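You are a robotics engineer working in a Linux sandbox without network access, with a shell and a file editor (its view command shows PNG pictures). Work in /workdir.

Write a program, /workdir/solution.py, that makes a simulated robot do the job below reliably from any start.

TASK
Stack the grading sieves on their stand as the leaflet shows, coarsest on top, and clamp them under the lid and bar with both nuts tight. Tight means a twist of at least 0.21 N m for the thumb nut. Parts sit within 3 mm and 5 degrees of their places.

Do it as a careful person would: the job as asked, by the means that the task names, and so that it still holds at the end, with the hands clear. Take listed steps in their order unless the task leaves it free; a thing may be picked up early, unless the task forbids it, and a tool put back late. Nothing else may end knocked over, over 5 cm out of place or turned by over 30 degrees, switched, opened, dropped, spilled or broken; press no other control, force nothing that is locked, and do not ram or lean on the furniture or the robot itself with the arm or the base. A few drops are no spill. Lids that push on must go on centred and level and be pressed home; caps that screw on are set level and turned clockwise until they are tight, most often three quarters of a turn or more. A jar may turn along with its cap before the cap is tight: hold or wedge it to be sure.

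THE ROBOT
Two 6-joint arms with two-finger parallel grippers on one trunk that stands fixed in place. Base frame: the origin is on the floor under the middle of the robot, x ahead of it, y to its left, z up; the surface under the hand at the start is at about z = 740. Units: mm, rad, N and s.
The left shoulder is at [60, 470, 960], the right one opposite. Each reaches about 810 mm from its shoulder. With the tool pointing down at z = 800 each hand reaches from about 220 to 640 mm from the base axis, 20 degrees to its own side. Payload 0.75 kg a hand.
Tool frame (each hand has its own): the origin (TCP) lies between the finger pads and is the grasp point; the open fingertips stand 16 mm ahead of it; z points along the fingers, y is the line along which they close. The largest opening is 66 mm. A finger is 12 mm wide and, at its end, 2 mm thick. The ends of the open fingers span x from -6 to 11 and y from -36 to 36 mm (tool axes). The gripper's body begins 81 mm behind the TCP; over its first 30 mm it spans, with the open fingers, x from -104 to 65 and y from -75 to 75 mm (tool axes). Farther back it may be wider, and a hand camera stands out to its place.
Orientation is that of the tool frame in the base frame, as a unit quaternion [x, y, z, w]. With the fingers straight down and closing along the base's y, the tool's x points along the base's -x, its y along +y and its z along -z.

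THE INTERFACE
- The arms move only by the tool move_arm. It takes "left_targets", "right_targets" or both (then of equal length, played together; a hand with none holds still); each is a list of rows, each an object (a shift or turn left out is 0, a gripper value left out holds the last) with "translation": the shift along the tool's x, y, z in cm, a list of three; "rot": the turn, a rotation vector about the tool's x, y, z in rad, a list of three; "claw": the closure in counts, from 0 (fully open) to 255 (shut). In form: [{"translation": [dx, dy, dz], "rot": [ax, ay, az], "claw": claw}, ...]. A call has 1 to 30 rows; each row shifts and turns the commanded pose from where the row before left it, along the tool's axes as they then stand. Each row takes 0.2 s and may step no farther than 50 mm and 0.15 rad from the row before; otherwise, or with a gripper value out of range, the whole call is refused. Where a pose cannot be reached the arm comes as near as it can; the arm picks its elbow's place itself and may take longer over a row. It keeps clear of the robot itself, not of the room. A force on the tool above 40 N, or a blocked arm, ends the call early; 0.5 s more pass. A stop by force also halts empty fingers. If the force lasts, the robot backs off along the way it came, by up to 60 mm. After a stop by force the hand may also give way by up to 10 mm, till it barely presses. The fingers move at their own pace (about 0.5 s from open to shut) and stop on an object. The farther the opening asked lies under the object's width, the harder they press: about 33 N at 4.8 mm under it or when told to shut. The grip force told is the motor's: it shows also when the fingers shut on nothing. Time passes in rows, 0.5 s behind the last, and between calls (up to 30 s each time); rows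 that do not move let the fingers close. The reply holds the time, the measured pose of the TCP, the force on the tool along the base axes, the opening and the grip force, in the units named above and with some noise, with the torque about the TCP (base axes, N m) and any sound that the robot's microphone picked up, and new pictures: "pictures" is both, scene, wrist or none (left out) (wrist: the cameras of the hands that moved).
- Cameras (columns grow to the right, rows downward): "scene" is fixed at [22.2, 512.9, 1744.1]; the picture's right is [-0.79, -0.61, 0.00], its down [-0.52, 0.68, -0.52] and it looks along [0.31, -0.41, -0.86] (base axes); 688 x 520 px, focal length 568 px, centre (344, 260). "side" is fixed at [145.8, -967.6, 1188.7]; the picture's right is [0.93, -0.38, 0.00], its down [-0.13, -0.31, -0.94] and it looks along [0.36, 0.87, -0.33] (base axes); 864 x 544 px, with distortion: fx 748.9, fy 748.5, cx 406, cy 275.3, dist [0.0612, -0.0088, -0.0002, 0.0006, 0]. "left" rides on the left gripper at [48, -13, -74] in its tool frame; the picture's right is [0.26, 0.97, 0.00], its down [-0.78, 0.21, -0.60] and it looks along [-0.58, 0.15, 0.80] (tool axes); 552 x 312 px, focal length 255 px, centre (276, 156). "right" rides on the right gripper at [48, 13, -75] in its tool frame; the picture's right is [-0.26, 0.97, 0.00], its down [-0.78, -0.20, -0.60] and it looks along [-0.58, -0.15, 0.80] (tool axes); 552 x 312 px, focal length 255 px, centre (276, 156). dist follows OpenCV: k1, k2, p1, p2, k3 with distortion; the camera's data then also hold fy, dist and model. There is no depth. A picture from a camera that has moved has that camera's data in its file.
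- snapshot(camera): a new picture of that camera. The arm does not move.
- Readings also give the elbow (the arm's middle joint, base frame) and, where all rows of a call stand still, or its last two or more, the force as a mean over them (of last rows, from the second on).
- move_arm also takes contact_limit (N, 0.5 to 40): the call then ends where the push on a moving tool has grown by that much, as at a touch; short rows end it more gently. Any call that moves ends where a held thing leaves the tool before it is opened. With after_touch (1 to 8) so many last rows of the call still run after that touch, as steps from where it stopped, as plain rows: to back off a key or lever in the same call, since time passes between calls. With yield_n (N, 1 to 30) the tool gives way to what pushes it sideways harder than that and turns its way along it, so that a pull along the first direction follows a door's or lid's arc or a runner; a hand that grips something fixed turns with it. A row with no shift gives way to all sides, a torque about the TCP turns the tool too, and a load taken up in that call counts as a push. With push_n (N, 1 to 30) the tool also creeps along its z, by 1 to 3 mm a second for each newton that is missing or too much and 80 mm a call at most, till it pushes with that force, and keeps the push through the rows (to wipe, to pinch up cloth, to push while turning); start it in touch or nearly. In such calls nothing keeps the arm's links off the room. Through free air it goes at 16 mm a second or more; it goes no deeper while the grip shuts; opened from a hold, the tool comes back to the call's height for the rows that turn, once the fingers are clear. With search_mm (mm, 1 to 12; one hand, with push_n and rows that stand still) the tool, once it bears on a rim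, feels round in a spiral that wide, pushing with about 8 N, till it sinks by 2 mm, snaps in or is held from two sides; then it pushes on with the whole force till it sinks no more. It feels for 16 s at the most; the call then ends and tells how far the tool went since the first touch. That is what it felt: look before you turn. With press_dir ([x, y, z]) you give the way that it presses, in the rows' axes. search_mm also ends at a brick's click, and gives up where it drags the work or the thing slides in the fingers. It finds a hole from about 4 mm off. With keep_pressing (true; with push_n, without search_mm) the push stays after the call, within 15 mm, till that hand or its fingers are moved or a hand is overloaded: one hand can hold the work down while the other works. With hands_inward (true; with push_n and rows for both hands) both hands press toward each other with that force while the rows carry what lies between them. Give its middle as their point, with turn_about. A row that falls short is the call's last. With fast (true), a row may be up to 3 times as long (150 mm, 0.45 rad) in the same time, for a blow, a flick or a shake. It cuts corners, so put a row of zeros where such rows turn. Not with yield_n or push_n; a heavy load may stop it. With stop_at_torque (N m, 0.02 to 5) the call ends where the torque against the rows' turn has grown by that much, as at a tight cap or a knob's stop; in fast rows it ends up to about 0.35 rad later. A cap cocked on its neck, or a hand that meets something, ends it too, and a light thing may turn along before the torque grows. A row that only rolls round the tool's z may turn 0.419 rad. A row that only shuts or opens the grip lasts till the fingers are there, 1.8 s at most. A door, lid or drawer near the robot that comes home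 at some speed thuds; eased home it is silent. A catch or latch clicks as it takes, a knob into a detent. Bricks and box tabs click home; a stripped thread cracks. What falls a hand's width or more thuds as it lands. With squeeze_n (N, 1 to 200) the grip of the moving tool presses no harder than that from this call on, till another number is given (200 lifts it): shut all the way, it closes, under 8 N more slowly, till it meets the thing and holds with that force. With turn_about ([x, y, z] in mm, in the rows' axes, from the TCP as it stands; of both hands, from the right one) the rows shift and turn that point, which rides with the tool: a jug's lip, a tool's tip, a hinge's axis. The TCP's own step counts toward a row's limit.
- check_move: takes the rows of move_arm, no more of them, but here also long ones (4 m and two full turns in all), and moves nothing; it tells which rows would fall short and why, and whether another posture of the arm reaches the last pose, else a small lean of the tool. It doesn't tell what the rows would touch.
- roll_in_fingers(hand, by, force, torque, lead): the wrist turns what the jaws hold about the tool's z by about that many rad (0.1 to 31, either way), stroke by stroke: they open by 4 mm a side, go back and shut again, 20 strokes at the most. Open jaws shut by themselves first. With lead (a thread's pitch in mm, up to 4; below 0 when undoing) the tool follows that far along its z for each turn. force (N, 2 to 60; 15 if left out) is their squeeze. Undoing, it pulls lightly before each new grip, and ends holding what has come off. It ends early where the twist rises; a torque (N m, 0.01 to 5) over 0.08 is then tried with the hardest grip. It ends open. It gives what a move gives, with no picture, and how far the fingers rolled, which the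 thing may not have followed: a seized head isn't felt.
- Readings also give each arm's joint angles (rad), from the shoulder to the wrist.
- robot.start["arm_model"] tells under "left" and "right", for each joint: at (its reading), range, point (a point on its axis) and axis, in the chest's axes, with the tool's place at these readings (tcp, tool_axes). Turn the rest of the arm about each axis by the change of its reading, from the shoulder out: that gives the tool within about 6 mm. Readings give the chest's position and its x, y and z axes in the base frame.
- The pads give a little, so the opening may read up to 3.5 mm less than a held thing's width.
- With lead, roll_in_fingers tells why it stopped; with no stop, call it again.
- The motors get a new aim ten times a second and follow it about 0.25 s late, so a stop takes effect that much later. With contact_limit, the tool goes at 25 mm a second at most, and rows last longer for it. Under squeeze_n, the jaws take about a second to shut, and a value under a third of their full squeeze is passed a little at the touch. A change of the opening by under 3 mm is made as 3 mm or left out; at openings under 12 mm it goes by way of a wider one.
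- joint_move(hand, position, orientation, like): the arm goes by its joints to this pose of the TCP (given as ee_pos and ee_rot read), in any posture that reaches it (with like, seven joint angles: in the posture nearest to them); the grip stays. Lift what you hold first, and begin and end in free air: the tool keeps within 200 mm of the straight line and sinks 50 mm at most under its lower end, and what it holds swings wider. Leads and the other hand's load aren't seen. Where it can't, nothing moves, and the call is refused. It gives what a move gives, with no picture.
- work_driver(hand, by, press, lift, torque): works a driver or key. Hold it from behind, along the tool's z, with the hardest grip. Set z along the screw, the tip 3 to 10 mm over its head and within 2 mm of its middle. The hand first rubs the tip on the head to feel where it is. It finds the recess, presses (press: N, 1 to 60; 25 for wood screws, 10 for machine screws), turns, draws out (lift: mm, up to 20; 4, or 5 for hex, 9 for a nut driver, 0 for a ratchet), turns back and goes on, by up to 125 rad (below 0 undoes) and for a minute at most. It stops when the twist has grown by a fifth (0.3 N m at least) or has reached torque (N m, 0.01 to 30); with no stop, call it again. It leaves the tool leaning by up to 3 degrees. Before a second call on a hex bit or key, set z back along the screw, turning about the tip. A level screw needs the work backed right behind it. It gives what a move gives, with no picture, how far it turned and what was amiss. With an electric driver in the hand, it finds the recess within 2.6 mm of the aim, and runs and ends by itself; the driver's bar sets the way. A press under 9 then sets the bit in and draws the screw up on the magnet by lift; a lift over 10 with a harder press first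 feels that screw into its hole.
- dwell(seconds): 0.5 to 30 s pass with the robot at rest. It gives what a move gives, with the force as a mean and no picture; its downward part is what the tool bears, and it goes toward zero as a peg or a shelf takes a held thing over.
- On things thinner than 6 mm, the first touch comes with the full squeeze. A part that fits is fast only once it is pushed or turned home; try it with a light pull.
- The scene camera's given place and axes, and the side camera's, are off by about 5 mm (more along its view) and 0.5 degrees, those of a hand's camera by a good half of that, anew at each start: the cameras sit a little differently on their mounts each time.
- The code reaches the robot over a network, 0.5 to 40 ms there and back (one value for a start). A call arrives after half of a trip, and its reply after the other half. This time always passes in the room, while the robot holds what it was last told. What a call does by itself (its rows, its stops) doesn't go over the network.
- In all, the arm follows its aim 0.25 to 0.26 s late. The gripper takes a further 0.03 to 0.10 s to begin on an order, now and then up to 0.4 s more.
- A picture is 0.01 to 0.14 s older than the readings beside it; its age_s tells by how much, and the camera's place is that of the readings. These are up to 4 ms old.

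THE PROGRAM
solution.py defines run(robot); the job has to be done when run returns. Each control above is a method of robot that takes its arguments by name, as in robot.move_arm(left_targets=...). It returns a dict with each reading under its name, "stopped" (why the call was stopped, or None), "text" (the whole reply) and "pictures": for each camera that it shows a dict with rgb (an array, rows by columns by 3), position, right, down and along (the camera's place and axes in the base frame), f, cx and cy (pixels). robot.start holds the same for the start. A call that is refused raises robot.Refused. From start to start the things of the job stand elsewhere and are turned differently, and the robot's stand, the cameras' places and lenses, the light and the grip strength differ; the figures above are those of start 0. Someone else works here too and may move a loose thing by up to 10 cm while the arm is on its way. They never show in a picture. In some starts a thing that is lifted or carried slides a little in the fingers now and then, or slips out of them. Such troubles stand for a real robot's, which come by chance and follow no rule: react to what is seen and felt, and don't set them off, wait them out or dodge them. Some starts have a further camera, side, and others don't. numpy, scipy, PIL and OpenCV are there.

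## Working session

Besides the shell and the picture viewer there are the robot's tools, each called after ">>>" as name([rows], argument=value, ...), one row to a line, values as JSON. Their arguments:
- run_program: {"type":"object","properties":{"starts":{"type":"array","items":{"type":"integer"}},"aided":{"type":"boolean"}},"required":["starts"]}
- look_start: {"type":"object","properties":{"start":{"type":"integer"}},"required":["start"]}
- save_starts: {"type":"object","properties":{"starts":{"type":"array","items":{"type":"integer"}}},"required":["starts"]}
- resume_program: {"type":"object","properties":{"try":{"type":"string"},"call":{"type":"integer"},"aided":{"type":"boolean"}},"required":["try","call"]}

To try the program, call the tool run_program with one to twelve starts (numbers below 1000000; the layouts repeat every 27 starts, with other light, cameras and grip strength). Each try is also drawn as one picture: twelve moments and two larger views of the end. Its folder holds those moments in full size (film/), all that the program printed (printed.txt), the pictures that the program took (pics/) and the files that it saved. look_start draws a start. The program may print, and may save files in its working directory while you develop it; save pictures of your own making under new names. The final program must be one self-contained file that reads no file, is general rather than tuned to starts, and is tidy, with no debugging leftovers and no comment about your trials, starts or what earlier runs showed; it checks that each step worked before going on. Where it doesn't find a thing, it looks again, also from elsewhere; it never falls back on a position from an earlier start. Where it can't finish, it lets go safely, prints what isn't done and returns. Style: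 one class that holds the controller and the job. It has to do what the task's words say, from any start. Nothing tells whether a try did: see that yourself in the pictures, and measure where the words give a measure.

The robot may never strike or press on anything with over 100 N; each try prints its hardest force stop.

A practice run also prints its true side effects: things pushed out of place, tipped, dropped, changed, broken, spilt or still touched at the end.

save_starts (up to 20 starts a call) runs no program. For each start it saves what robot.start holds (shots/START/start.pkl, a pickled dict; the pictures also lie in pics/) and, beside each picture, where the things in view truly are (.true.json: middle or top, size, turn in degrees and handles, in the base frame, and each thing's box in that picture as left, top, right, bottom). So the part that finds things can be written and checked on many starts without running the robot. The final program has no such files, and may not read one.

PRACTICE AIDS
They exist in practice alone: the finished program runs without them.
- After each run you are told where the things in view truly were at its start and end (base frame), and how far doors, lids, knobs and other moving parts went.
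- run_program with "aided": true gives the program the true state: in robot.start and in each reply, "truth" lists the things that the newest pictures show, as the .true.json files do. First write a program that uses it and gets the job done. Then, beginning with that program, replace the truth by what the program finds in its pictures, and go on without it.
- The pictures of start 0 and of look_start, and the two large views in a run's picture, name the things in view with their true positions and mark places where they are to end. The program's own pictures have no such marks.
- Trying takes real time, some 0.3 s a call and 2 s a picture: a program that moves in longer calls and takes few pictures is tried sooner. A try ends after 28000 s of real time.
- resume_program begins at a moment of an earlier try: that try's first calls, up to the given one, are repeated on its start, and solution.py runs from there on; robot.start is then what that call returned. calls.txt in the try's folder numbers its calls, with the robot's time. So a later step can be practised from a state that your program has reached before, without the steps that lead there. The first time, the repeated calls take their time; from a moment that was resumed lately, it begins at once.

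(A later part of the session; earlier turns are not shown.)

```bash
cd /workdir; cat src/e_plan.py src/g_stand.py
```

```text
    # ----- the room -----

    def map_room(self, views):
        """Work out the table top, the boards on it, and the height of what stands there besides the parts."""
        (table, board), seen = self.plan_view(views, (TABLE + BOARD) / 2, [['table'], ['board']])
        cells = np.dstack([GRID_X, GRID_Y])
        bare = table + board > 0.5
        tops = patches(table > 0.6, 60000)
        if not tops:
            raise RuntimeError('the table is not in view')
        inside = -prism_gap(cells, bounds(np.any(tops, 0)))[..., 0]
        boards = [bounds(patch) for patch in patches((board > 0.5) & (inside > 0), 15000)]
        on_board = -prism_gap(cells, boards).min(-1, initial=999)
        known = prism_gap(cells, [footprint(part) for part in self.things()]).min(-1) < 25
        strange = ndimage.binary_opening((seen > 0) & ~bare & ~known & (inside > 10), iterations=6)
        # The leaflet rises from its front edge; so may anything else that hides the table.
        depth = np.zeros(GRID_X.shape)
        for row in range(1, len(depth)):
            depth[row] = (depth[row - 1] + CELL) * strange[row]
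        front = GRID_X[inside > 0].min()
        self.room = SimpleNamespace(
            inside=inside, on_board=on_board, taken=strange | (seen == 0),
            bare=np.minimum(np.minimum(inside, -on_board), ndimage.distance_transform_edt(~strange) * CELL),
            height=ndimage.maximum_filter(np.where(strange, TABLE + np.minimum(1.7 * depth + 10, 270), 0), 11),
            walls=np.where(GRID_X > front + 150, inside, inside[int((front + 150 - GRID_X[0, 0]) / CELL)]))
        bar = self.layers[-1]
        if bar.place is not None:
            self.room.taken |= prism_gap(cells, footprint(bar))[..., 0] < 10

    def surface(self, place, radius=0.0):
        if self.room is None:
            return (TABLE + BOARD) / 2
        return BOARD if at_cells(self.room.on_board, place) > -radius else TABLE

    def things(self):
        """All that rests at a known place."""
        return [part for part in [self.stand] + self.parts
                if part.place is not None and not (self.held and self.held.part is part)]

    def posts(self, stand=None):
        stand = stand or self.stand
        return [stand.place + side * POST * stand.axes[:, 0] for side in (1, -1)]

    def on_stand(self, place):
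        return self.stand.place is not None and prism_gap(place, footprint(self.stand))[0] < 0

    def obstacles(self, but=()):
        prisms = [footprint(part) for part in self.things() if not any(part is other for other in but)]
        if self.stand.place is not None:
            prisms += [prism(post, TABLE + top, radius) for post in self.posts() for top, radius in ((COLLAR, 7), (STUD, 4))]
        return prisms

    def gaps(self, arm, joints, prisms, width, carried=None):
        """For each row of joint angles, the gap between the arm, with what it carries, and each obstacle."""
        balls = hand_balls(arm, width)
        if carried:
            load = part_balls(carried.part)
            balls = np.vstack([balls, np.column_stack([carried.place + load[:, :3] @ carried.axes.T, load[:, 3]])])
        tcp, tool, pivots, _ = links(arm, np.atleast_2d(joints))
        points = tcp[:, None] + balls[:, :3] @ tool.transpose(0, 2, 1)
        forearm = pivots[3][:, None] + np.linspace(0.2, 1, 5)[:, None] * (pivots[2] - pivots[3])[:, None]
        points, radii = np.hstack([points, forearm]), np.r_[balls[:, 3], [35] * 5]
        prisms = np.array(prisms + [prism((0, 0), CART[2], 0, CART)])
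        beside, above = prism_gap(points, prisms), points[..., 2:] - prisms[:, 2]
        gaps = np.hypot(np.maximum(beside, 0), np.maximum(above, 0)) + np.minimum(np.maximum(beside, above), 0)
        ground = points[..., 2] - BOARD
        ground[:, :4] += 25
        gaps = [gaps, ground]
        if self.room:
            gaps += [points[..., 2] - at_cells(self.room.height, points), at_cells(self.room.walls, points) - 10]
        return (np.dstack(gaps) - radii[:, None]).min(1)

    # ----- planning -----

    @staticmethod
    def lifted(arm, joints, height, back=0):
        """The same tool axes at least this high, drawn in toward the shoulder by back, or as near to that as suits the arm."""
        place, axes = forward(arm, joints)
        inward = unit((arm.shoulder - place) * [1, 1, 0])
        place = place + max(height - place[2], 0) * UP
        options = (inverse(arm, place + (back + more) * inward, axes) for more in np.r_[0:161:20, -20:-241:-20])
        return next((option for option in options if option is not None and option[1] > -0.45 and option[2] > 0.5), joints)

    def travel(self, arm, goal):
        """Go to these joint angles by the shortest of a few ways that keeps well clear of everything."""
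        if goal is None:
            raise RuntimeError(f'the {arm.name} arm cannot reach that far')
        self.resume(arm)
        unseen = prism((0, 0), TABLE + STUD if self.stand.place is None else BOARD + RIM, 2000)
        start, prisms = self.joints(arm), self.obstacles() + [unseen]
        carried = self.held if self.held and self.held.arm is arm else None
        ways = [[goal]]
        for height in (850, 910, 1030, 1070):
            for back in (0, 90, 180):
                first, last = ([self.lifted(arm, end, height, b) for b in (0, back)] for end in (start, goal))
                ways += [first + last[::-1] + [goal], [first[1], last[1], goal]]
        rated = []
        for way in ways:
            joints = np.vstack([np.linspace(a, b, int(abs(b - a).max() / 0.05) + 2) for a, b in zip([start] + way, way)])
            gaps = self.gaps(arm, joints, prisms, self.opening(arm), carried)
            run = np.c_[np.r_[0, np.linalg.norm(np.diff(forward(arm, joints)[0], axis=0), axis=1).cumsum()]]
            wanted = np.minimum(np.minimum(gaps[0] + 0.2 * run, gaps[-1] + 0.2 * (run[-1] - run)), 32)
            blocked = (gaps < np.minimum(gaps[0], gaps[-1]).clip(None, 0) - 3).any()
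            rated.append((blocked, run[-1, 0] + 60 * (wanted - gaps).max(), way))
        blocked, _, way = min(rated, key=lambda rating: rating[:2])
        if blocked:
            raise RuntimeError(f'the {arm.name} arm has no clear way')
        if not self.move(arm, way, 28.0 if carried else 42.0):
            raise RuntimeError(f'the {arm.name} arm met something on its way')

    def go(self, arm, place, axes):
        self.travel(arm, inverse(arm, place, axes))

    def strain(self, arm, place, axes, prisms, width, least_pitch=0.2):
        """How awkward a tool pose is for the arm; infinite where it cannot be taken safely."""
        joints = inverse(arm, place, axes)
        if joints is None or joints[2] < 0.55 or joints[4] < least_pitch or (abs(joints - MIDWAY) > SWING - 0.07).any():
            return np.inf
        gap = self.gaps(arm, joints, prisms, width).min()
        stretch, straight = max(0.0, 0.9 - joints[2]), max(0.0, 0.45 - abs(joints[4]))
        twist = max(0.0, abs(joints[5]) - 2.0) + max(0.0, abs(joints[3]) - 0.8)
        return np.inf if gap < 3 else 15 * stretch ** 2 + 6 * straight + 2 * twist + max(0.0, 20 - gap) / 8

    @staticmethod
    def pad(arm, part):
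        """The point of a part that lies between the pads: a sieve's wall, the bar beside the lid's knob."""
        return np.array({'lid': (0, 0, KNOB_TOP - 5.5), 'bar': (-16, 0, 9.5), 'nut': (0, 0, 11.5)}.get(
            part.kind, (0, arm.sign * 47.6, RIM - 7)))

    def grip_pose(self, arm, part, place, axes, lean):
        """The tool's pose when it holds a part that has this pose."""
        tool = axes @ pointing(0, lean)
        return place + axes @ self.pad(arm, part) - 8 * tool[:, 2], tool

    def way_out(self, arm, place):
        """The level way clear of the stand for a hand at this place: between the posts, if it is below their tips."""
        inward, across = unit((arm.shoulder - place) * [1, 1, 0]), self.stand.axes[:, 1]
        if place[2] > TABLE + STUD + 25:
            return inward
        return across * np.sign(across @ (place - self.stand.place) + 20 * np.sign(across @ inward))

    def best_grip(self, arm, part, place, axes, lean):
        """The least strain of holding a part at this pose and on the way there, with the part's axes for it."""
        stacked = self.on_stand(place)
        prisms = self.obstacles(but=[part] + [other for other in self.layers if other.seated and stacked])
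        spacing = 180 if part.kind == 'bar' or part.kind == 'lid' and stacked else 15
        rated = []
        for spun in axes @ turn(2, np.arange(0, 360, spacing) * DEG):
            tcp, tool = self.grip_pose(arm, part, place, spun, lean)
            over = tcp + (DEPTH[part.kind] + 30 if stacked else 50) * UP
            before = over + 85 * self.way_out(arm, over) if stacked else tcp - 80 * tool[:, 2]
            strain = 0
            for point, weight in ((tcp, 1), (over, 0.7), (before, 0.3)):
                if np.isfinite(strain):
                    strain += weight * self.strain(arm, point, tool, prisms, OPENING[part.kind])
            rated.append((strain, spun))
        return min(rated, key=lambda rating: rating[0])

    def plan(self, part, place, axes, arms, steepest=np.inf):
        """The easiest way for one arm to take a part and set it at this pose without a new grip, or None."""
        plans = []
        for arm in arms:
            for lean in LEANS[abs(LEANS) < steepest]:
                taking, _ = self.best_grip(arm, part, part.place, part.axes, lean)
                if np.isfinite(taking):
                    setting, spun = self.best_grip(arm, part, place, axes, lean)
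                    plans.append(SimpleNamespace(arm=arm, lean=lean, axes=spun, strain=taking + 1.5 * setting + lean_cost(lean)))
        return min((plan for plan in plans if np.isfinite(plan.strain)), key=lambda plan: plan.strain, default=None)

    # ----- drawing the stand within reach -----

    def overreach(self, place, yaw):
        """How far the worse post lies beyond where an upright hand can turn its nut."""
        posts = [place + side * POST * turn(2, yaw)[..., 0] for side in (1, -1)]
        return np.max([np.min([apart(post.T, arm.shoulder).T for arm in self.arms], 0) for post in posts], 0) - NUT_REACH

    def awkwardness(self, place, yaw):
        """The cost of leaving the stand at this pose: its posts barely in reach, or its middle out of an arm's."""
        reaches = np.array([apart(place.T, arm.shoulder).T for arm in self.arms])
        beyond = (self.overreach(place, yaw) + 35).clip(0)
        return 0.25 * beyond ** 2 / (1 + beyond / 60) + (3 * (reaches - 590)).clip(0, 250).sum(0) + 3 * (reaches.min(0) - 580).clip(0)

    def room_for_stand(self, place, yaw):
        """The least gap between the stand's base at this pose and the boards, the table's edge and the leaflet."""
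        edge = place[..., None, :] + rectangle(BASE)[::3, 0] @ np.swapaxes(turn(2, yaw), -1, -2)
        return at_cells(self.room.bare, edge).min(-1)

    def pinch_pose(self, arm, post, skew, back=0.0):
        """The tool's pose for pinching a post low enough not to tip the stand."""
        bearing = heading(post - arm.shoulder) + skew
        return post * [1, 1, 0] + (TABLE + 76) * UP + (4 - back) * level(bearing), pointing(bearing, 63 * DEG)

    def pulls_after(self, last, least):
        """Every straight pull on either post that can follow another and keeps the base on the bare table."""
        for side in (1, -1):
            out = side * level(last.yaws[-1])
            ways = turn(2, np.arange(-105, 106, 15) * DEG) @ out
            paths = last.places[-1] + POST * out + np.arange(0, 241, 12)[:, None, None] * ways
            places, yaws = towed(last.places[-1] - PIVOT * out, paths, side)
            free = np.logical_and.accumulate(self.room_for_stand(places, yaws) > least)
            done, awkward = self.overreach(places, yaws) < -3, self.awkwardness(places, yaws)
            for step, way in np.argwhere(free):
                if step > 1:
                    effort = last.effort + 80 + 6 * step
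                    yield SimpleNamespace(
                        side=side, path=paths[:step + 1, way], places=places[:step + 1, way], yaws=yaws[:step + 1, way],
                        before=last, effort=effort, done=done[step, way], cost=effort + awkward[step, way])

    def choose_pinch(self, pull):
        """Settle which arm makes a pull and from which side it comes; False if none can."""
        rated = []
        for arm in self.arms:
            for skew in np.array([0, 25, -25]) * DEG:
                strain = abs(skew)
                for step, back in ((0, 55), (0, 0), (len(pull.path) // 2, 0), (-1, 0), (-1, 55)):
                    other = prism(2 * pull.places[step] - pull.path[step], TABLE + STUD, 20)
                    if np.isfinite(strain):
                        strain += self.strain(arm, *self.pinch_pose(arm, pull.path[step], skew, back), [other], 52, -1.5)
                rated.append((strain, arm, skew))
        strain, pull.arm, pull.skew = min(rated, key=lambda rating: rating[0])
        return strain < 12

    def plan_pulls(self):
        """The fewest and shortest pulls that bring both posts well within reach."""
        place, yaw = self.stand.place * [1, 1, 0], heading(self.stand.axes[:, 0])
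        least = min(self.room_for_stand(place, yaw) - 4, 8)
        beam = [SimpleNamespace(places=[place], yaws=[yaw], effort=0, before=None, cost=self.awkwardness(place, yaw))]
        best = beam[0] if self.overreach(place, yaw) < 0 else None
        for _ in range(4):
            pulls = sorted((pull for last in beam for pull in self.pulls_after(last, least)), key=lambda pull: pull.cost)
            beam, tried = [], set()
            for pull in pulls:
                if len(beam) == 25:
                    break
                cell = (*pull.places[-1] // 20, pull.yaws[-1] // 0.25, pull.side, pull.done)
                if cell not in tried and (best is None or pull.effort < best.cost) and self.choose_pinch(pull):
                    if pull.done and (best is None or pull.cost < best.cost):
                        best = pull
                    beam.append(pull)
                tried.add(cell)
        if best is None:
            raise RuntimeError('there is no room to draw the stand nearer')
        pulls = []
        while best.before:
            pulls, best = [best] + pulls, best.before
        return pulls

    def see_stand(self, arm):
        """Measure the stand's pose with this hand's camera."""
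        self.take_turn(arm)
        self.set_fingers(arm, 66)
        view = self.look_at(arm, self.stand.place)
        fit = self.sight(view, self.stand, self.stand, (10, 10, 2, 0.005, 0.005, 0.12), 0.45) or self.hunt([view], self.stand, 40, 0.35)
        if fit:
            self.stand.place, self.stand.axes = fit.place, fit.axes
        else:
            self.find(self.stand)

    def pull(self, pull):
        """Pinch a post and lead it along its path."""
        arm, post = pull.arm, self.posts()[pull.side < 0]
        self.set_fingers(arm, 52)
        self.go(arm, *self.pinch_pose(arm, post, pull.skew, 55))
        self.settle(arm, *self.pinch_pose(arm, post, pull.skew, 45), 4.0, 4.0)
        self.slide(arm, *self.pinch_pose(arm, post, pull.skew))
        self.settle(arm, *self.pinch_pose(arm, post, pull.skew), 3.0, 3.0)
        if self.set_fingers(arm, 0) > 3:
            self.move(arm, [inverse(arm, *self.pinch_pose(arm, post, pull.skew)) for post in pull.path[2:]], 10.0)
            self.relax(arm)
            tcp, tool = self.pose(arm)
            post = (tcp - 4 * level(heading(tool[:, 2]))) * [1, 1, 0]
            places, yaws = towed(pull.places[-1] - pull.side * PIVOT * level(pull.yaws[-1]), [post], pull.side)
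            self.stand.place, self.stand.axes = places[0] + TABLE * UP, turn(2, yaws[0])
        self.set_fingers(arm, 52)
        self.slide(arm, *self.pinch_pose(arm, self.pose(arm)[0], pull.skew, 55))

    def stud_for(self, nut, place, yaw):
        """The side of the stud that a nut goes on, with the stand at this pose."""
        other = self.nuts[nut is self.nuts[0]]
        if other.seated:
            return -other.side
        pairs = [(part, k) for part, k in ((nut, 1), (other, -1)) if part.place is not None]
        return min((1, -1), key=lambda side: sum(
            apart(part.place, self.nearest_arm(place + k * side * POST * level(yaw)).shoulder) ** 2 for part, k in pairs))

    def seating_arm(self, part, place, yaw):
        """The arm that will most likely seat a part, with the stand at this pose."""
        if part.kind == 'nut':
            return self.nearest_arm(place + self.stud_for(part, place, yaw) * POST * level(yaw))
        arm = self.nearest_arm(part.place)
        return arm if apart(place, arm.shoulder) < 635 else self.nearest_arm(place)

    def make_way(self, pulls):
        """Move one part out of the stand's way, or hand one across that the stand would cut off; False if there is none."""
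        swept = [prism(place, 0, 14, BASE, yaw) for pull in pulls for place, yaw in zip(pull.places, pull.yaws)]
        loose = sorted((part for part in self.parts if part.place is not None), key=lambda part: part.place[0])
        arms = [self.seating_arm(part, pulls[-1].places[-1], pulls[-1].yaws[-1]) for part in loose]
        for part, arm in zip(loose, arms):
            if prism_gap(part.place + hull(part) @ part.axes.T, swept).min() < 0:
                self.shift(part, arm, swept)
                return True
        for part, arm in zip(loose, arms):
            across = arm is not self.nearest_arm(part.place) and apart(part.place, arm.shoulder) > 580
            if across and part.kind in ('lid', 'bar', 'nut') and part.relays < 2:
                part.relays += 1
                self.shift(part, arm, swept)
                return True
        return False

    def draw_stand(self):
        """Clear the way, and draw the stand to where both nuts can be turned."""
        for _ in range(8):
            pulls = self.plan_pulls()
            if not pulls:
                return
            for _ in range(14):
                if not self.make_way(pulls):
                    break
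            else:
                raise RuntimeError('the way for the stand does not come clear')
            before = self.stand.place
            self.see_stand(pulls[0].arm)
            if apart(before, self.stand.place) < 10:
                self.pull(pulls[0])
                self.see_stand(pulls[0].arm)
        if self.overreach(self.stand.place, heading(self.stand.axes[:, 0])) > 0:
            raise RuntimeError('the stand does not come within reach')
```

```bash
cd /workdir; cat src/f_handle.py
```

```text
    # ----- looking again -----

    def look_at(self, arm, point, yaw=0.0):
        """A view of a point from over it, or from as near to that as the arm gets."""
        bearing, prisms = heading(point - arm.shoulder), self.obstacles()
        short = np.clip(0.45 * (1000 - point[2]), 20, 110)
        for reach in range(int(np.clip(apart(point, arm.shoulder) - short, 230, 500)), 200, -30):
            for height in (930, 1030) if point[2] < TABLE + 100 and self.stand.place is not None else (1030,):
                joints = inverse(arm, arm.shoulder * [1, 1, 0] + reach * level(bearing) + height * UP, pointing(bearing + yaw))
                if joints is not None and self.gaps(arm, joints, prisms, 66).min() > 25:
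                    self.travel(arm, joints)
                    return self.look(arm)
        return self.look(arm)

    def nearest_arm(self, point):
        return min(self.arms, key=lambda arm: apart(point, arm.shoulder))

    def find(self, part):
        """Search for a part that is not where it was last seen: near there first, then everywhere."""
        views, near, part.place, part.lost = [], part.place, None, False
        if near is not None:
            arm = self.nearest_arm(near)
            self.take_turn(arm)
            self.set_fingers(arm, 66)
            for yaw in (0, 0.7, -0.7):
                views.append(self.look_at(arm, near, yaw))
                if self.locate(part, views, near):
                    return
        for arm in self.arms:
            views += self.sweep(arm)
            if self.locate(part, views):
                return
        self.park(self.arms[1])
        if not self.locate(part, [self.overlook()]):
            raise RuntimeError(f'the {part.name} is nowhere to be seen')

    # ----- taking and setting down -----

    def enter(self, arm, place, axes):
        """Go to a pose, the last of the way sideways if it lies between the posts."""
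        if self.on_stand(place) and place[2] < TABLE + STUD + 10:
            self.go(arm, place + 70 * self.way_out(arm, place), axes)
            if not self.slide(arm, place, axes):
                raise RuntimeError(f'the {arm.name} hand met something at the stand')
        else:
            self.go(arm, place, axes)

    def leave(self, arm):
        """Go out sideways from between the posts."""
        tcp, tool = self.pose(arm)
        if self.on_stand(tcp) and tcp[2] < TABLE + STUD + 10:
            way = 70 * self.way_out(arm, tcp)
            self.slide(arm, tcp + (way if inverse(arm, tcp + way, tool) is not None else -way), tool, 20.0)

    def take(self, part, plan):
        """Come down on a part with two looks on the way, grip it and lift it clear."""
        arm = plan.arm
        self.take_turn(arm)
        self.set_fingers(arm, OPENING[part.kind])
        part.axes = self.best_grip(arm, part, part.place, part.axes, plan.lean)[1]
        for back, approach in ((80, self.enter), (36, self.slide)):
            tcp, tool = self.grip_pose(arm, part, part.place, part.axes, plan.lean)
            approach(arm, tcp - back * tool[:, 2], tool)
            fit = self.sight_lying(self.look(arm), part, part)
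            if fit is None:
                self.find(part)
                raise RuntimeError(f'the {part.name} was not at its place')
            part.place, part.axes = fit.place, fit.axes
        self.grasp(part, plan, 45)

    def grasp(self, part, plan, rise):
        arm = plan.arm
        tcp, tool = self.grip_pose(arm, part, part.place, part.axes, plan.lean)
        if part.kind == 'bar' and part.place[2] < self.surface(part.place) + BAR_LIFT / 2:
            tcp = tcp + 3 * UP
        self.settle(arm, tcp - 26 * tool[:, 2], tool, 2.0, 5.0)
        if not self.slide(arm, tcp, tool):
            raise RuntimeError(f'the fingers met something at the {part.name}')
        self.settle(arm, tcp, tool, 1.5, 1.5)
        self.relax(arm)
        tcp, tool = self.pose(arm)
        if self.set_fingers(arm, 0) < GRIPPED[part.kind]:
            raise RuntimeError(f'the fingers missed the {part.name}')
        place, axes = tool.T @ (part.place - tcp), tool.T @ part.axes
        place[1] = -axes[1] @ self.pad(arm, part)
        self.held = SimpleNamespace(part=part, arm=arm, lean=plan.lean, place=place, axes=axes, seen=False)
        part.seated = False
        if rise:
            self.slide(arm, tcp + rise * UP, tool)
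        self.check_hold()

    def held_pose(self):
        tcp, tool = self.pose(self.held.arm)
        return SimpleNamespace(place=tcp + tool @ self.held.place, axes=tool @ self.held.axes)

    def check_hold(self):
        """See how the part sits in the fingers: as before, unless it has clearly slid."""
        held, view = self.held, self.look(self.held.arm)
        if self.opening(held.arm) < GRIPPED[held.part.kind]:
            self.lose()
        modes = np.kron(np.eye(2), view.tool)
        same = held.seen and self.sight(view, held.part, self.held_pose(), modes * (0.4, 0.3, 0.4, 0.006, 0.006, 0.004), 0.12)
        slid = self.sight(view, held.part, self.held_pose(), modes * (4, 1.2, 2.5, 0.03, 0.07, 0.03), 0.12)
        slid = slid or self.sight(view, held.part, self.held_pose(), modes * (7, 1.2, 5, 0.03, 0.25, 0.03), 0.12)
        fit = same if same and not (slid and slid.share > 1.15 * same.share) else slid
        held.seen = bool(fit)
        if fit:
            held.place, held.axes = view.tool.T @ (fit.place - view.tcp), view.tool.T @ fit.axes

    def lose(self):
        part, part.place, self.held = self.held.part, self.held_pose().place, None
        part.lost = True
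        raise RuntimeError(f'the {part.name} slipped out of the fingers')

    def tool_for(self, place, axes):
        """The tool's pose that gives the held part this pose."""
        tool = axes @ self.held.axes.T
        return place - tool @ self.held.place, tool

    def align(self, place, axes, across=1.0, height=2.0):
        """Bring the held part's foot to this pose."""
        yaw = 0.005 if self.held.part.kind == 'bar' else 0.03
        return self.settle(self.held.arm, *self.tool_for(place, axes), across, height, self.held.place, yaw)

    def back_off(self, arm):
        """Lift what the hand holds, or draw its empty fingers back."""
        self.resume(arm)
        tcp, tool = self.pose(arm)
        tcp = tcp + 35 * (UP if self.held else unit(UP - tool[:, 2]))
        self.slide(arm, tcp, tool)
        self.settle(arm, tcp, tool, 10.0, 8.0, yaw=0.1)

    def let_go(self):
        """Open the fingers and draw them back; gives a view of the part where it was left."""
        arm, part, pose = self.held.arm, self.held.part, self.held_pose()
        part.place, part.axes, self.held = pose.place, pose.axes, None
        self.set_fingers(arm, OPENING[part.kind])
        self.back_off(arm)
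        return self.look(arm)

    def set_down(self, place, axes):
        """Lay the held part on a free spot."""
        arm, part = self.held.arm, self.held.part
        self.go(arm, *self.tool_for(place + 50 * UP, axes))
        self.check_hold()
        self.slide(arm, *self.tool_for(place + 6 * UP, axes))
        self.align(place + 5 * UP, axes, 4.0)
        self.slide(arm, *self.tool_for(place - 2 * UP, axes), 5.0)
        fit = self.sight_lying(self.let_go(), part, part)
        if fit:
            part.place, part.axes = fit.place, fit.axes

    def free_spots(self, part, yaw, reaches, keep_out=(), count=8):
        """A few places, well apart and near these (arm, reach) pairs, where a part can lie flat with room for the fingers."""
        room = self.room
        radius, length = {'nut': (NUT_RADIUS + 8, 0), 'bar': (BAR[1], BAR[0] - BAR[1])}.get(part.kind, (RADIUS, 0))
        spots = np.dstack([GRID_X, GRID_Y, np.where(room.on_board > 0, BOARD, TABLE)])[::4, ::4].reshape(-1, 3)
        spine = spots[:, None] + np.outer(np.linspace(-length, length, 7), level(yaw))
        fits = (at_cells(room.on_board, spots) > 28) | (at_cells(room.on_board, spine).max(1) < -radius - 8)
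        fits &= at_cells(np.minimum(room.inside, ndimage.distance_transform_edt(~room.taken) * CELL), spine).min(1) > radius + 12
        fits[fits] = prism_gap(spine[fits], self.obstacles(but=[part]) + list(keep_out)).min((1, 2)) > radius + 18
        spots = spots[fits]
        cost = sum((abs(apart(spots.T, arm.shoulder) - reach) - 50).clip(0) ** 2 for arm, reach in reaches)
        cost += 10 * apart(spots.T, part.place)
        chosen = []
        while len(chosen) < count and np.isfinite(cost).any():
            chosen.append(spots[cost.argmin()])
            cost[apart(spots.T, chosen[-1]) < 35] = np.inf
        return chosen

    def onward(self, arm, part, place, axes):
        """The strain for this arm of taking a part from here, more so if it could not seat it with that grip."""
        return min(self.best_grip(arm, part, place, axes, lean)[0] + lean_cost(lean) + 6 * (abs(lean) > STEEPEST[part.kind])
                   for lean in LEANS)

    def shift(self, part, toward, keep_out=()):
        """Move a part to a free spot that is handy for this arm; the other arm may hand it on inside keep_out."""
        options = []
        for arm in self.arms:
            yaws = np.arange(0, 180, 30) * DEG if part.kind == 'bar' else [0.0]
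            reaches = [(arm, np.clip(apart(part.place, arm.shoulder) - 90, 430, 620)), (toward, 430)]
            for yaw in yaws if np.isfinite(self.onward(arm, part, part.place, part.axes)) else ():
                spots = [(spot, 0) for spot in self.free_spots(part, yaw, reaches, keep_out)]
                if keep_out and arm is not toward:
                    spots += [(spot, 5) for spot in self.free_spots(part, yaw, reaches, count=4)]
                for spot, detour in spots:
                    plan = apart(spot, part.place) > 20 and self.plan(part, spot, turn(2, yaw), [arm])
                    if plan:
                        options.append((plan.strain + detour + min(self.onward(toward, part, spot, plan.axes), 50), spot, plan))
        if not options:
            raise RuntimeError(f'there is no way to move the {part.name}')
        _, spot, plan = min(options, key=lambda option: option[0] + apart(option[1], part.place) / 400)
        self.take(part, plan)
        self.set_down(spot, plan.axes)

    def set_aside(self):
        """Lay the held part on a free spot that its present grip allows."""
        arm, part = self.held.arm, self.held.part
        options = [(*self.best_grip(arm, part, spot, turn(2, yaw), self.held.lean), spot)
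                   for yaw in np.arange(0, 180, 45 if part.kind == 'bar' else 180) * DEG
                   for spot in self.free_spots(part, yaw, [(arm, 430 + 200 * abs(self.held.lean))], count=16)]
        strain, axes, spot = min(options, key=lambda option: option[0], default=(np.inf, None, None))
        if not np.isfinite(strain):
            raise RuntimeError(f'there is no room to lay the {part.name} down')
        self.set_down(spot, axes)
```

```bash
cd /workdir; cat src/h_job.py
```

```text
    # ----- stacking -----

    def support(self, part):
        """What a part is to rest on."""
        if part.kind == 'nut':
            return self.layers[-1]
        index = [layer is part for layer in self.layers].index(True)
        return self.layers[index - 1] if index else self.stand

    def seat(self, part):
        """Where a part's foot belongs; for a nut, where the thread takes it."""
        if part.kind == 'bar':
            return self.stand.place + COLLAR * UP
        support = self.support(part)
        return support.place + STEP[part.kind] * UP + part.side * POST * support.axes[:, 0]

    def misfit(self, part, pose, seat):
        """How high the worse side of a part stands over its seat, and the level way to its low side."""
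        slope = pose.axes[:, 2] * [1, 1, 0] * {'bar': POST, 'nut': NUT_RADIUS}.get(part.kind, BORE)
        return pose.place[2] - seat[2] + np.linalg.norm(slope), slope / max(np.linalg.norm(slope), 1.5)

    def sits(self, part, pose, slack=1):
        """Whether a part at this pose is down in its seat."""
        seat = self.seat(part)
        near, over = apart(pose.place, seat) < {'bar': 6, 'nut': 10}.get(part.kind, 5), self.misfit(part, pose, seat)[0]
        return near and over < slack * CAUGHT[part.kind] and (part.kind != 'nut' or over > -5)

    def shift_stack(self, by):
        for thing in [self.stand] + [part for part in self.parts if part.seated]:
            thing.place = thing.place + by

    def hand_over(self, arm):
        """Put the stack where this arm's calibration has it."""
        if arm.offset is not None:
            self.shift_stack(arm.offset - self.observer.offset)
            self.observer = arm

    def move_stack(self, top, fit):
        """Move all of the stack to where its top part was seen."""
        self.shift_stack(fit.place - top.place)
        top.axes = turn(2, heading(fit.axes[:, 0]))
        if top.kind == 'bar':
            self.stand.place, self.stand.axes = top.place - COLLAR * UP, top.axes
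            for nut in self.nuts:
                if nut.seated:
                    nut.place = np.r_[self.seat(nut)[:2], nut.place[2]]

    def see_top(self, view, top):
        """Measure the top of the stack."""
        fit = top.kind != 'bar' and self.sight(view, top, top, (5, 5, 3, 0.005, 0.005, 0.02), least=0.15)
        fit = fit or self.hunt([view], top, 20, 0.2)
        if fit is None:
            self.stand.lost = True
            raise RuntimeError(f'the {top.name} is not at its place')
        self.move_stack(top, fit)

    def find_stack(self):
        """Search for the stack from above; a top part or a loose nut that is not on it counts as lost."""
        seated = [part for part in self.layers if part.seated]
        if not seated:
            return self.find(self.stand)
        top, arm = seated[-1], self.nearest_arm(self.stand.place)
        self.take_turn(arm)
        self.set_fingers(arm, 66)
        self.hand_over(arm)
        views = [self.look_at(arm, top.place, yaw) for yaw in (0.5, -0.5)]
        fit = self.hunt(views, top, 20) or self.hunt(views, top, 100)
        if fit is None:
            top.seated, top.lost = False, True
            raise RuntimeError(f'the {top.name} is no longer on the stack')
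        self.move_stack(top, fit)
        base = top.kind != 'bar' and self.hunt(views, self.stand, 0)
        self.stand.axes, self.stand.lost = turn(2, heading((base or self.stand).axes[:, 0])), False
        for nut in self.nuts:
            if nut.seated and not nut.tight and not self.hunt(views + [self.look_at(arm, nut.place)], nut, 0, 0.2):
                nut.seated, nut.lost = False, True

    def see_studs(self, arm, top):
        """Measure the top of the stack and both studs in one view, from behind the nearer post."""
        stand, studs = self.stand, self.new_part('studs', 'studs')
        place = stand.place + 90 * unit(min(self.posts(), key=lambda post: apart(post, arm.shoulder)) - stand.place)
        place += max(apart(place, arm.shoulder) - 525, 0) * unit((arm.shoulder - place) * [1, 1, 0])
        self.go(arm, place + (STUD + 48) * UP, pointing(heading(stand.place - place), 10 * DEG))
        view = self.look(arm)
        self.see_top(view, top)
        guesses = [SimpleNamespace(place=stand.place + along * stand.axes[:, 0], axes=turn(2, yaw) @ stand.axes)
                   for along in (-2, 2) for yaw in (-0.035, 0, 0.035)]
        fits = [self.sight(view, studs, guess, (3, 3, 1, 0.002, 0.002, 0.025), least=0.55) for guess in guesses]
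        fit = max(filter(None, fits), key=lambda fit: fit.share, default=None)
        if fit is None:
            stand.lost = True
            raise RuntimeError('the studs are not at their places')
        stand.place, stand.axes = np.r_[fit.place[:2], stand.place[2]], turn(2, heading(fit.axes[:, 0]))

    def see_support(self, part, plan):
        """Measure what a part is to rest on with the empty hand, last from where that hand will bring the part."""
        arm, support, stand, lid = plan.arm, self.support(part), self.stand, self.layers[-2]
        self.take_turn(arm)
        self.set_fingers(arm, 66)
        self.hand_over(arm)
        before, axis = support.place, stand.place
        if part.kind == 'nut':
            view = self.look_at(arm, (lid.place + self.seat(part)) / 2)
            self.see_top(view, lid)
            self.see_top(view, support)
        elif part.kind in ('lid', 'bar'):
            self.see_studs(arm, support)
            plan.axes = stand.axes @ turn(2, np.pi * (stand.axes[:, 0] @ plan.axes[:, 0] < 0))
        self.enter(arm, *self.grip_pose(arm, part, self.seat(part) + (DEPTH[part.kind] + 30) * UP, plan.axes, plan.lean))
        view = self.look(arm)
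        self.leave(arm)
        if part.kind != 'nut':
            self.see_top(view, support)
        elif fit := self.sight(view, support, support, (2, 2, 0.3, 0.003, 0.003, 0.01), least=0.12):
            self.move_stack(support, fit)
        if arm.offset is None:
            arm.offset, self.observer = support.place - before + (self.observer.offset if self.observer else 0), arm
        elif part.kind == 'sieve' and apart(support.place, before) < 6:
            lean = (support.place - axis) * [1, 1, 0]
            stand.place = np.r_[axis[:2], stand.place[2]] + unit(lean) * max(np.linalg.norm(lean) - 3, 0)

    def bring(self, part, axes):
        """Carry the held part to just over its seat."""
        arm, mouth = self.held.arm, self.seat(part) + DEPTH[part.kind] * UP
        tcp, tool = self.tool_for(mouth + 25 * UP, axes)
        aside = 85 * self.way_out(arm, tcp)
        self.go(arm, tcp + aside, tool)
        self.check_hold()
        if not self.held.seen:
            raise RuntimeError(f'it is unclear how the {part.name} sits in the fingers')
        self.slide(arm, *self.tool_for(mouth + 20 * UP, axes))
        self.slide(arm, *self.tool_for(mouth + 6 * UP, axes), 8.0)

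    def true_up(self, tries):
        """Sway the held part toward the stand's axis; the sieves under it follow within their play."""
        for _ in range(tries):
            if apart(self.held_pose().place, self.stand.place) > 0.8:
                self.sway(self.held.arm, (self.stand.place - self.held_pose().place) * [1, 1, 0])

    def nest(self, part, axes, offset):
        """Lower the held part into its support, trying a little aside where it catches."""
        arm, seat = self.held.arm, self.seat(part)
        mouth = seat + DEPTH[part.kind] * UP
        for attempt in range(8):
            self.check_hold()
            self.align(mouth + offset + 4 * UP, axes, 0.9)
            self.slide(arm, *self.tool_for(seat + offset - 2 * UP, axes), 4.0)
            self.check_hold()
            over, low_side = self.misfit(part, self.held_pose(), seat)
            if over < CAUGHT[part.kind]:
                return self.true_up({'pan': 0, 'sieve': 1, 'lid': 2}[part.kind])
            hinted = np.linalg.norm(low_side) > 0.9 and attempt < 3
            offset = offset + 2 * low_side if hinted else 2 * (1 + attempt // 5) * level(2.4 * attempt)
            self.slide(arm, *self.tool_for(mouth + offset + 6 * UP, axes), 8.0)
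        raise RuntimeError(f'the {part.name} does not go into its seat')

    def slip_on(self, part, axes):
        """Lower the held bar or nut over the studs, feeling round for them if it stops on their tips."""
        arm, seat = self.held.arm, self.seat(part)
        mouth, inward = seat + DEPTH[part.kind] * UP, unit((arm.shoulder - seat) * [1, 1, 0])
        probe, search, slack = (7, 2.5, 1) if part.kind == 'nut' else (10, 4, 3)
        self.check_hold()
        for aside in (0.5 * inward, 2.5 * inward):
            if not self.held.seen:
                break
            self.align(mouth + aside + 4 * UP, axes, 0.9)
            self.slide(arm, *self.tool_for(mouth + aside - probe * UP, axes), 4.0)
            self.check_hold()
            if self.misfit(part, self.held_pose(), mouth)[0] < -3:
                self.slide(arm, *self.tool_for(np.r_[self.held_pose().place[:2], seat[2] - 2], axes), 4.0)
            else:
                self.feel(arm, search)
            self.check_hold()
            pose = self.held_pose()
            if self.held.seen and self.sits(part, pose, slack):
                return
            tcp, tool = self.pose(arm)
            self.slide(arm, tcp + (mouth[2] + 16 - pose.place[2]) * UP, tool, 6.0)
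            self.slide(arm, *self.tool_for(mouth + 7 * UP, axes), 8.0)
        raise RuntimeError(f'the {part.name} does not go over the stud')

    def release(self, part):
        """Let go of a part on the stack; True if it is then seen to sit."""
        fit = self.sight_lying(self.let_go(), part, part)
        if fit is None:
            raise RuntimeError(f'the {part.name} is not at its place')
        part.place, part.axes, part.seated = fit.place, fit.axes, self.sits(part, fit)
        if part.seated:
            part.place, part.axes = np.r_[fit.place[:2], self.seat(part)[2]], turn(2, heading(fit.axes[:, 0]))
        return part.seated

    def centre_lid(self, lid, plan):
        """Draw the seated lid by its knob, without pressing on it, till it lies midway between the posts."""
        for limit in (1.2, 1.5, 2.0):
            if lid.seated and apart(lid.place, self.stand.place) > limit:
                self.grasp(lid, plan, 0)
                self.true_up(4)
                self.release(lid)

    def plan_mount(self, part):
        """A way to take a part and seat it, after moving it nearer if need be."""
        arms = [self.nearest_arm(self.seat(part))] if part.kind == 'nut' else self.arms
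        for relays in range(4):
            plan = self.plan(part, self.seat(part), self.stand.axes, arms, STEEPEST[part.kind])
            if plan and plan.strain < 7 + 4 * relays and not self.on_stand(part.place):
                return plan
            self.shift(part, self.nearest_arm(self.seat(part)))
        raise RuntimeError(f'no arm can bring the {part.name} to its place')

    def mount(self, part):
        """Take a part, set it on the stack and see that it sits."""
        plan, offset = self.plan_mount(part), np.zeros(3)
        self.see_support(part, plan)
        self.take(part, plan)
        self.bring(part, plan.axes)
        for _ in range(3):
            if part.kind in ('bar', 'nut'):
                self.slip_on(part, plan.axes)
            else:
                self.nest(part, plan.axes, offset)
            if self.release(part) and part.kind == 'lid':
                self.centre_lid(part, plan)
            if part.seated:
                return self.leave(plan.arm)
            offset = offset + 1.5 * self.misfit(part, part, self.seat(part))[1]
            self.grasp(part, plan, DEPTH[part.kind] + 4)
        raise RuntimeError(f'the {part.name} does not stay in its seat')

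    # ----- clamping -----

    def over_nut(self, arm, nut, rise):
        """Joint angles for an upright hand round a nut, with the wrist wound back."""
        place = np.r_[nut.place[:2], (nut.place[2] + self.layers[-1].place[2] + BAR[2]) / 2 + 21.5 + rise]
        joints = inverse(arm, place, pointing(heading(place - arm.shoulder)))
        if joints is None:
            raise RuntimeError(f'the {nut.name} is out of reach')
        return np.r_[joints[:5], -arm.sign * STROKE / 2]

    def see_nut(self, arm, nut):
        fit = self.sight(self.look(arm), nut, nut, (3, 3, 3, 0.01, 0.01, 0.1), least=0.2)
        if fit is None:
            self.stand.lost = True
            raise RuntimeError(f'the {nut.name} is not on its stud')
        self.shift_stack((fit.place - nut.place) * [1, 1, 0])
        nut.place = fit.place

    def centre_camera(self, arm, nut):
        """Take out the camera's sideways error, by which a nut seems to move when the wrist turns half round."""
        places = []
        for angle in (np.pi, -np.pi):
            self.roll(arm, angle, 0.4)
            self.see_nut(arm, nut)
            places.append(nut.place)
        error = (places[1] - places[0]) / 2 * [1, 1, 0]
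        arm.error[6:9] -= self.pose(arm)[1].T @ error
        self.shift_stack(-error)

    def stroke(self, arm, nut, angle, pace):
        """Grip a nut, turn it, let go and wind back; True if it resisted."""
        self.settle(arm, *forward(arm, self.over_nut(arm, nut, 0)), 1.0, 2.5, tries=12)
        self.relax(arm)
        if self.set_fingers(arm, 0) < GRIPPED['nut']:
            raise RuntimeError(f'the fingers missed the {nut.name}')
        start = arm.aim[5]
        resisted = not self.roll(arm, angle, pace, stop_at_torque=TWIST) and self.opening(arm) > 2 * NUT_RADIUS - 3.5
        self.set_fingers(arm, OPENING['nut'])
        self.see_nut(arm, nut)
        if apart(nut.place, self.pose(arm)[0]) > 7:
            raise RuntimeError(f'the {nut.name} has moved out of the middle of the hand')
        self.roll(arm, arm.sign * (start - arm.aim[5]), 0.4)
        return resisted

    def tighten(self, nut):
        """Turn a nut clockwise, stroke by stroke, till it resists twice over."""
        arm = self.nearest_arm(nut.place)
        self.take_turn(arm)
        self.set_fingers(arm, OPENING['nut'])
        self.hand_over(arm)
        self.travel(arm, self.over_nut(arm, nut, 22))
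        self.see_nut(arm, nut)
        self.move(arm, [self.over_nut(arm, nut, rise) for rise in (20, 0)], 8.0)
        self.centre_camera(arm, nut)
        for _ in range(12):
            if self.stroke(arm, nut, STROKE, 0.2) and self.stroke(arm, nut, 0.8, 0.05):
                nut.tight = nut.place[2] < self.layers[-1].place[2] + BAR[2] + 4
                break
        self.move(arm, [self.over_nut(arm, nut, 24)], 15.0)
        if not nut.tight:
            raise RuntimeError(f'the {nut.name} does not run down tight')

    def clamp(self):
        """Put on and tighten the nuts, first the one that is harder to reach, as the stand may shift meanwhile."""
        first, second = self.nuts
        if not first.seated:
            first.side = self.stud_for(first, self.stand.place, heading(self.layers[-1].axes[:, 0]))
        second.side = -first.side
        for nut in sorted(self.nuts, key=lambda nut: -min(apart(self.seat(nut), arm.shoulder) for arm in self.arms)):
            if not nut.seated:
                self.mount(nut)
            if not nut.tight:
                self.tighten(nut)

    # ----- the job -----

    def carry_on(self):
        """Do whatever is still to do, in order."""
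        if self.room is None:
            self.survey()
        if self.stand.lost or self.stand.place is None:
            self.find_stack()
        for part in self.parts:
            if part.lost:
                self.find(part)
        if not self.layers[0].seated:
            self.draw_stand()
        for part in self.parts:
            if part.place is None:
                self.find(part)
            if not part.seated and part.kind != 'nut':
                self.mount(part)
        self.clamp()

    def recover(self):
        """Get the hand empty and clear after a step has failed."""
        arm = self.active
        if not self.held:
            self.set_fingers(arm, min(self.opening(arm) + 25, 66))
        if self.gaps(arm, self.joints(arm), self.obstacles(), self.opening(arm), self.held).min() < 20:
            self.back_off(arm)
        self.leave(arm)
        if self.held:
            self.set_aside()

    def put_down(self):
        """Lower a part that is still in the hand onto whatever lies under it, and let go."""
        if self.held:
            pose, prisms = self.held_pose(), np.reshape(self.obstacles(), (-1, 7))
            under = prism_gap(pose.place + hull(self.held.part) @ pose.axes.T, prisms).min(0) < 0
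            height = prisms[under, 2].max(initial=self.surface(pose.place))
            self.slide(self.held.arm, *self.tool_for(np.r_[pose.place[:2], min(height, pose.place[2])], pose.axes), 8.0)
            self.let_go()

    @staticmethod
    def attempt(step):
        """Do a step; gives the setback that ended it, if any."""
        try:
            step()
        except Exception as trouble:
            print('Setback:', trouble)
            return str(trouble)

    def work(self):
        """Do the job, taking it up again after each setback that has not come too often; leave the hands empty and clear."""
        setbacks = [self.attempt(self.carry_on)]
        while setbacks[-1] is not None and len(setbacks) < 25 and setbacks.count(setbacks[-1]) < 5:
            setback = self.attempt(self.recover)
            setbacks.append(setback if self.held else self.attempt(self.carry_on))
        if setbacks[-1] is not None:
            self.attempt(self.recover)
            self.attempt(self.put_down)
        for arm in self.arms:
            self.attempt(lambda: self.park(arm))
        undone = [f'the {part.name} is not in place' for part in self.parts if not part.seated]
        undone += [f'the {nut.name} is not tight' for nut in self.nuts if not nut.tight]
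        print('Not done: ' + '; '.join(undone) if undone else 'The sieves are stacked and clamped.')


def run(robot):
    SieveStacker(robot).work()
```

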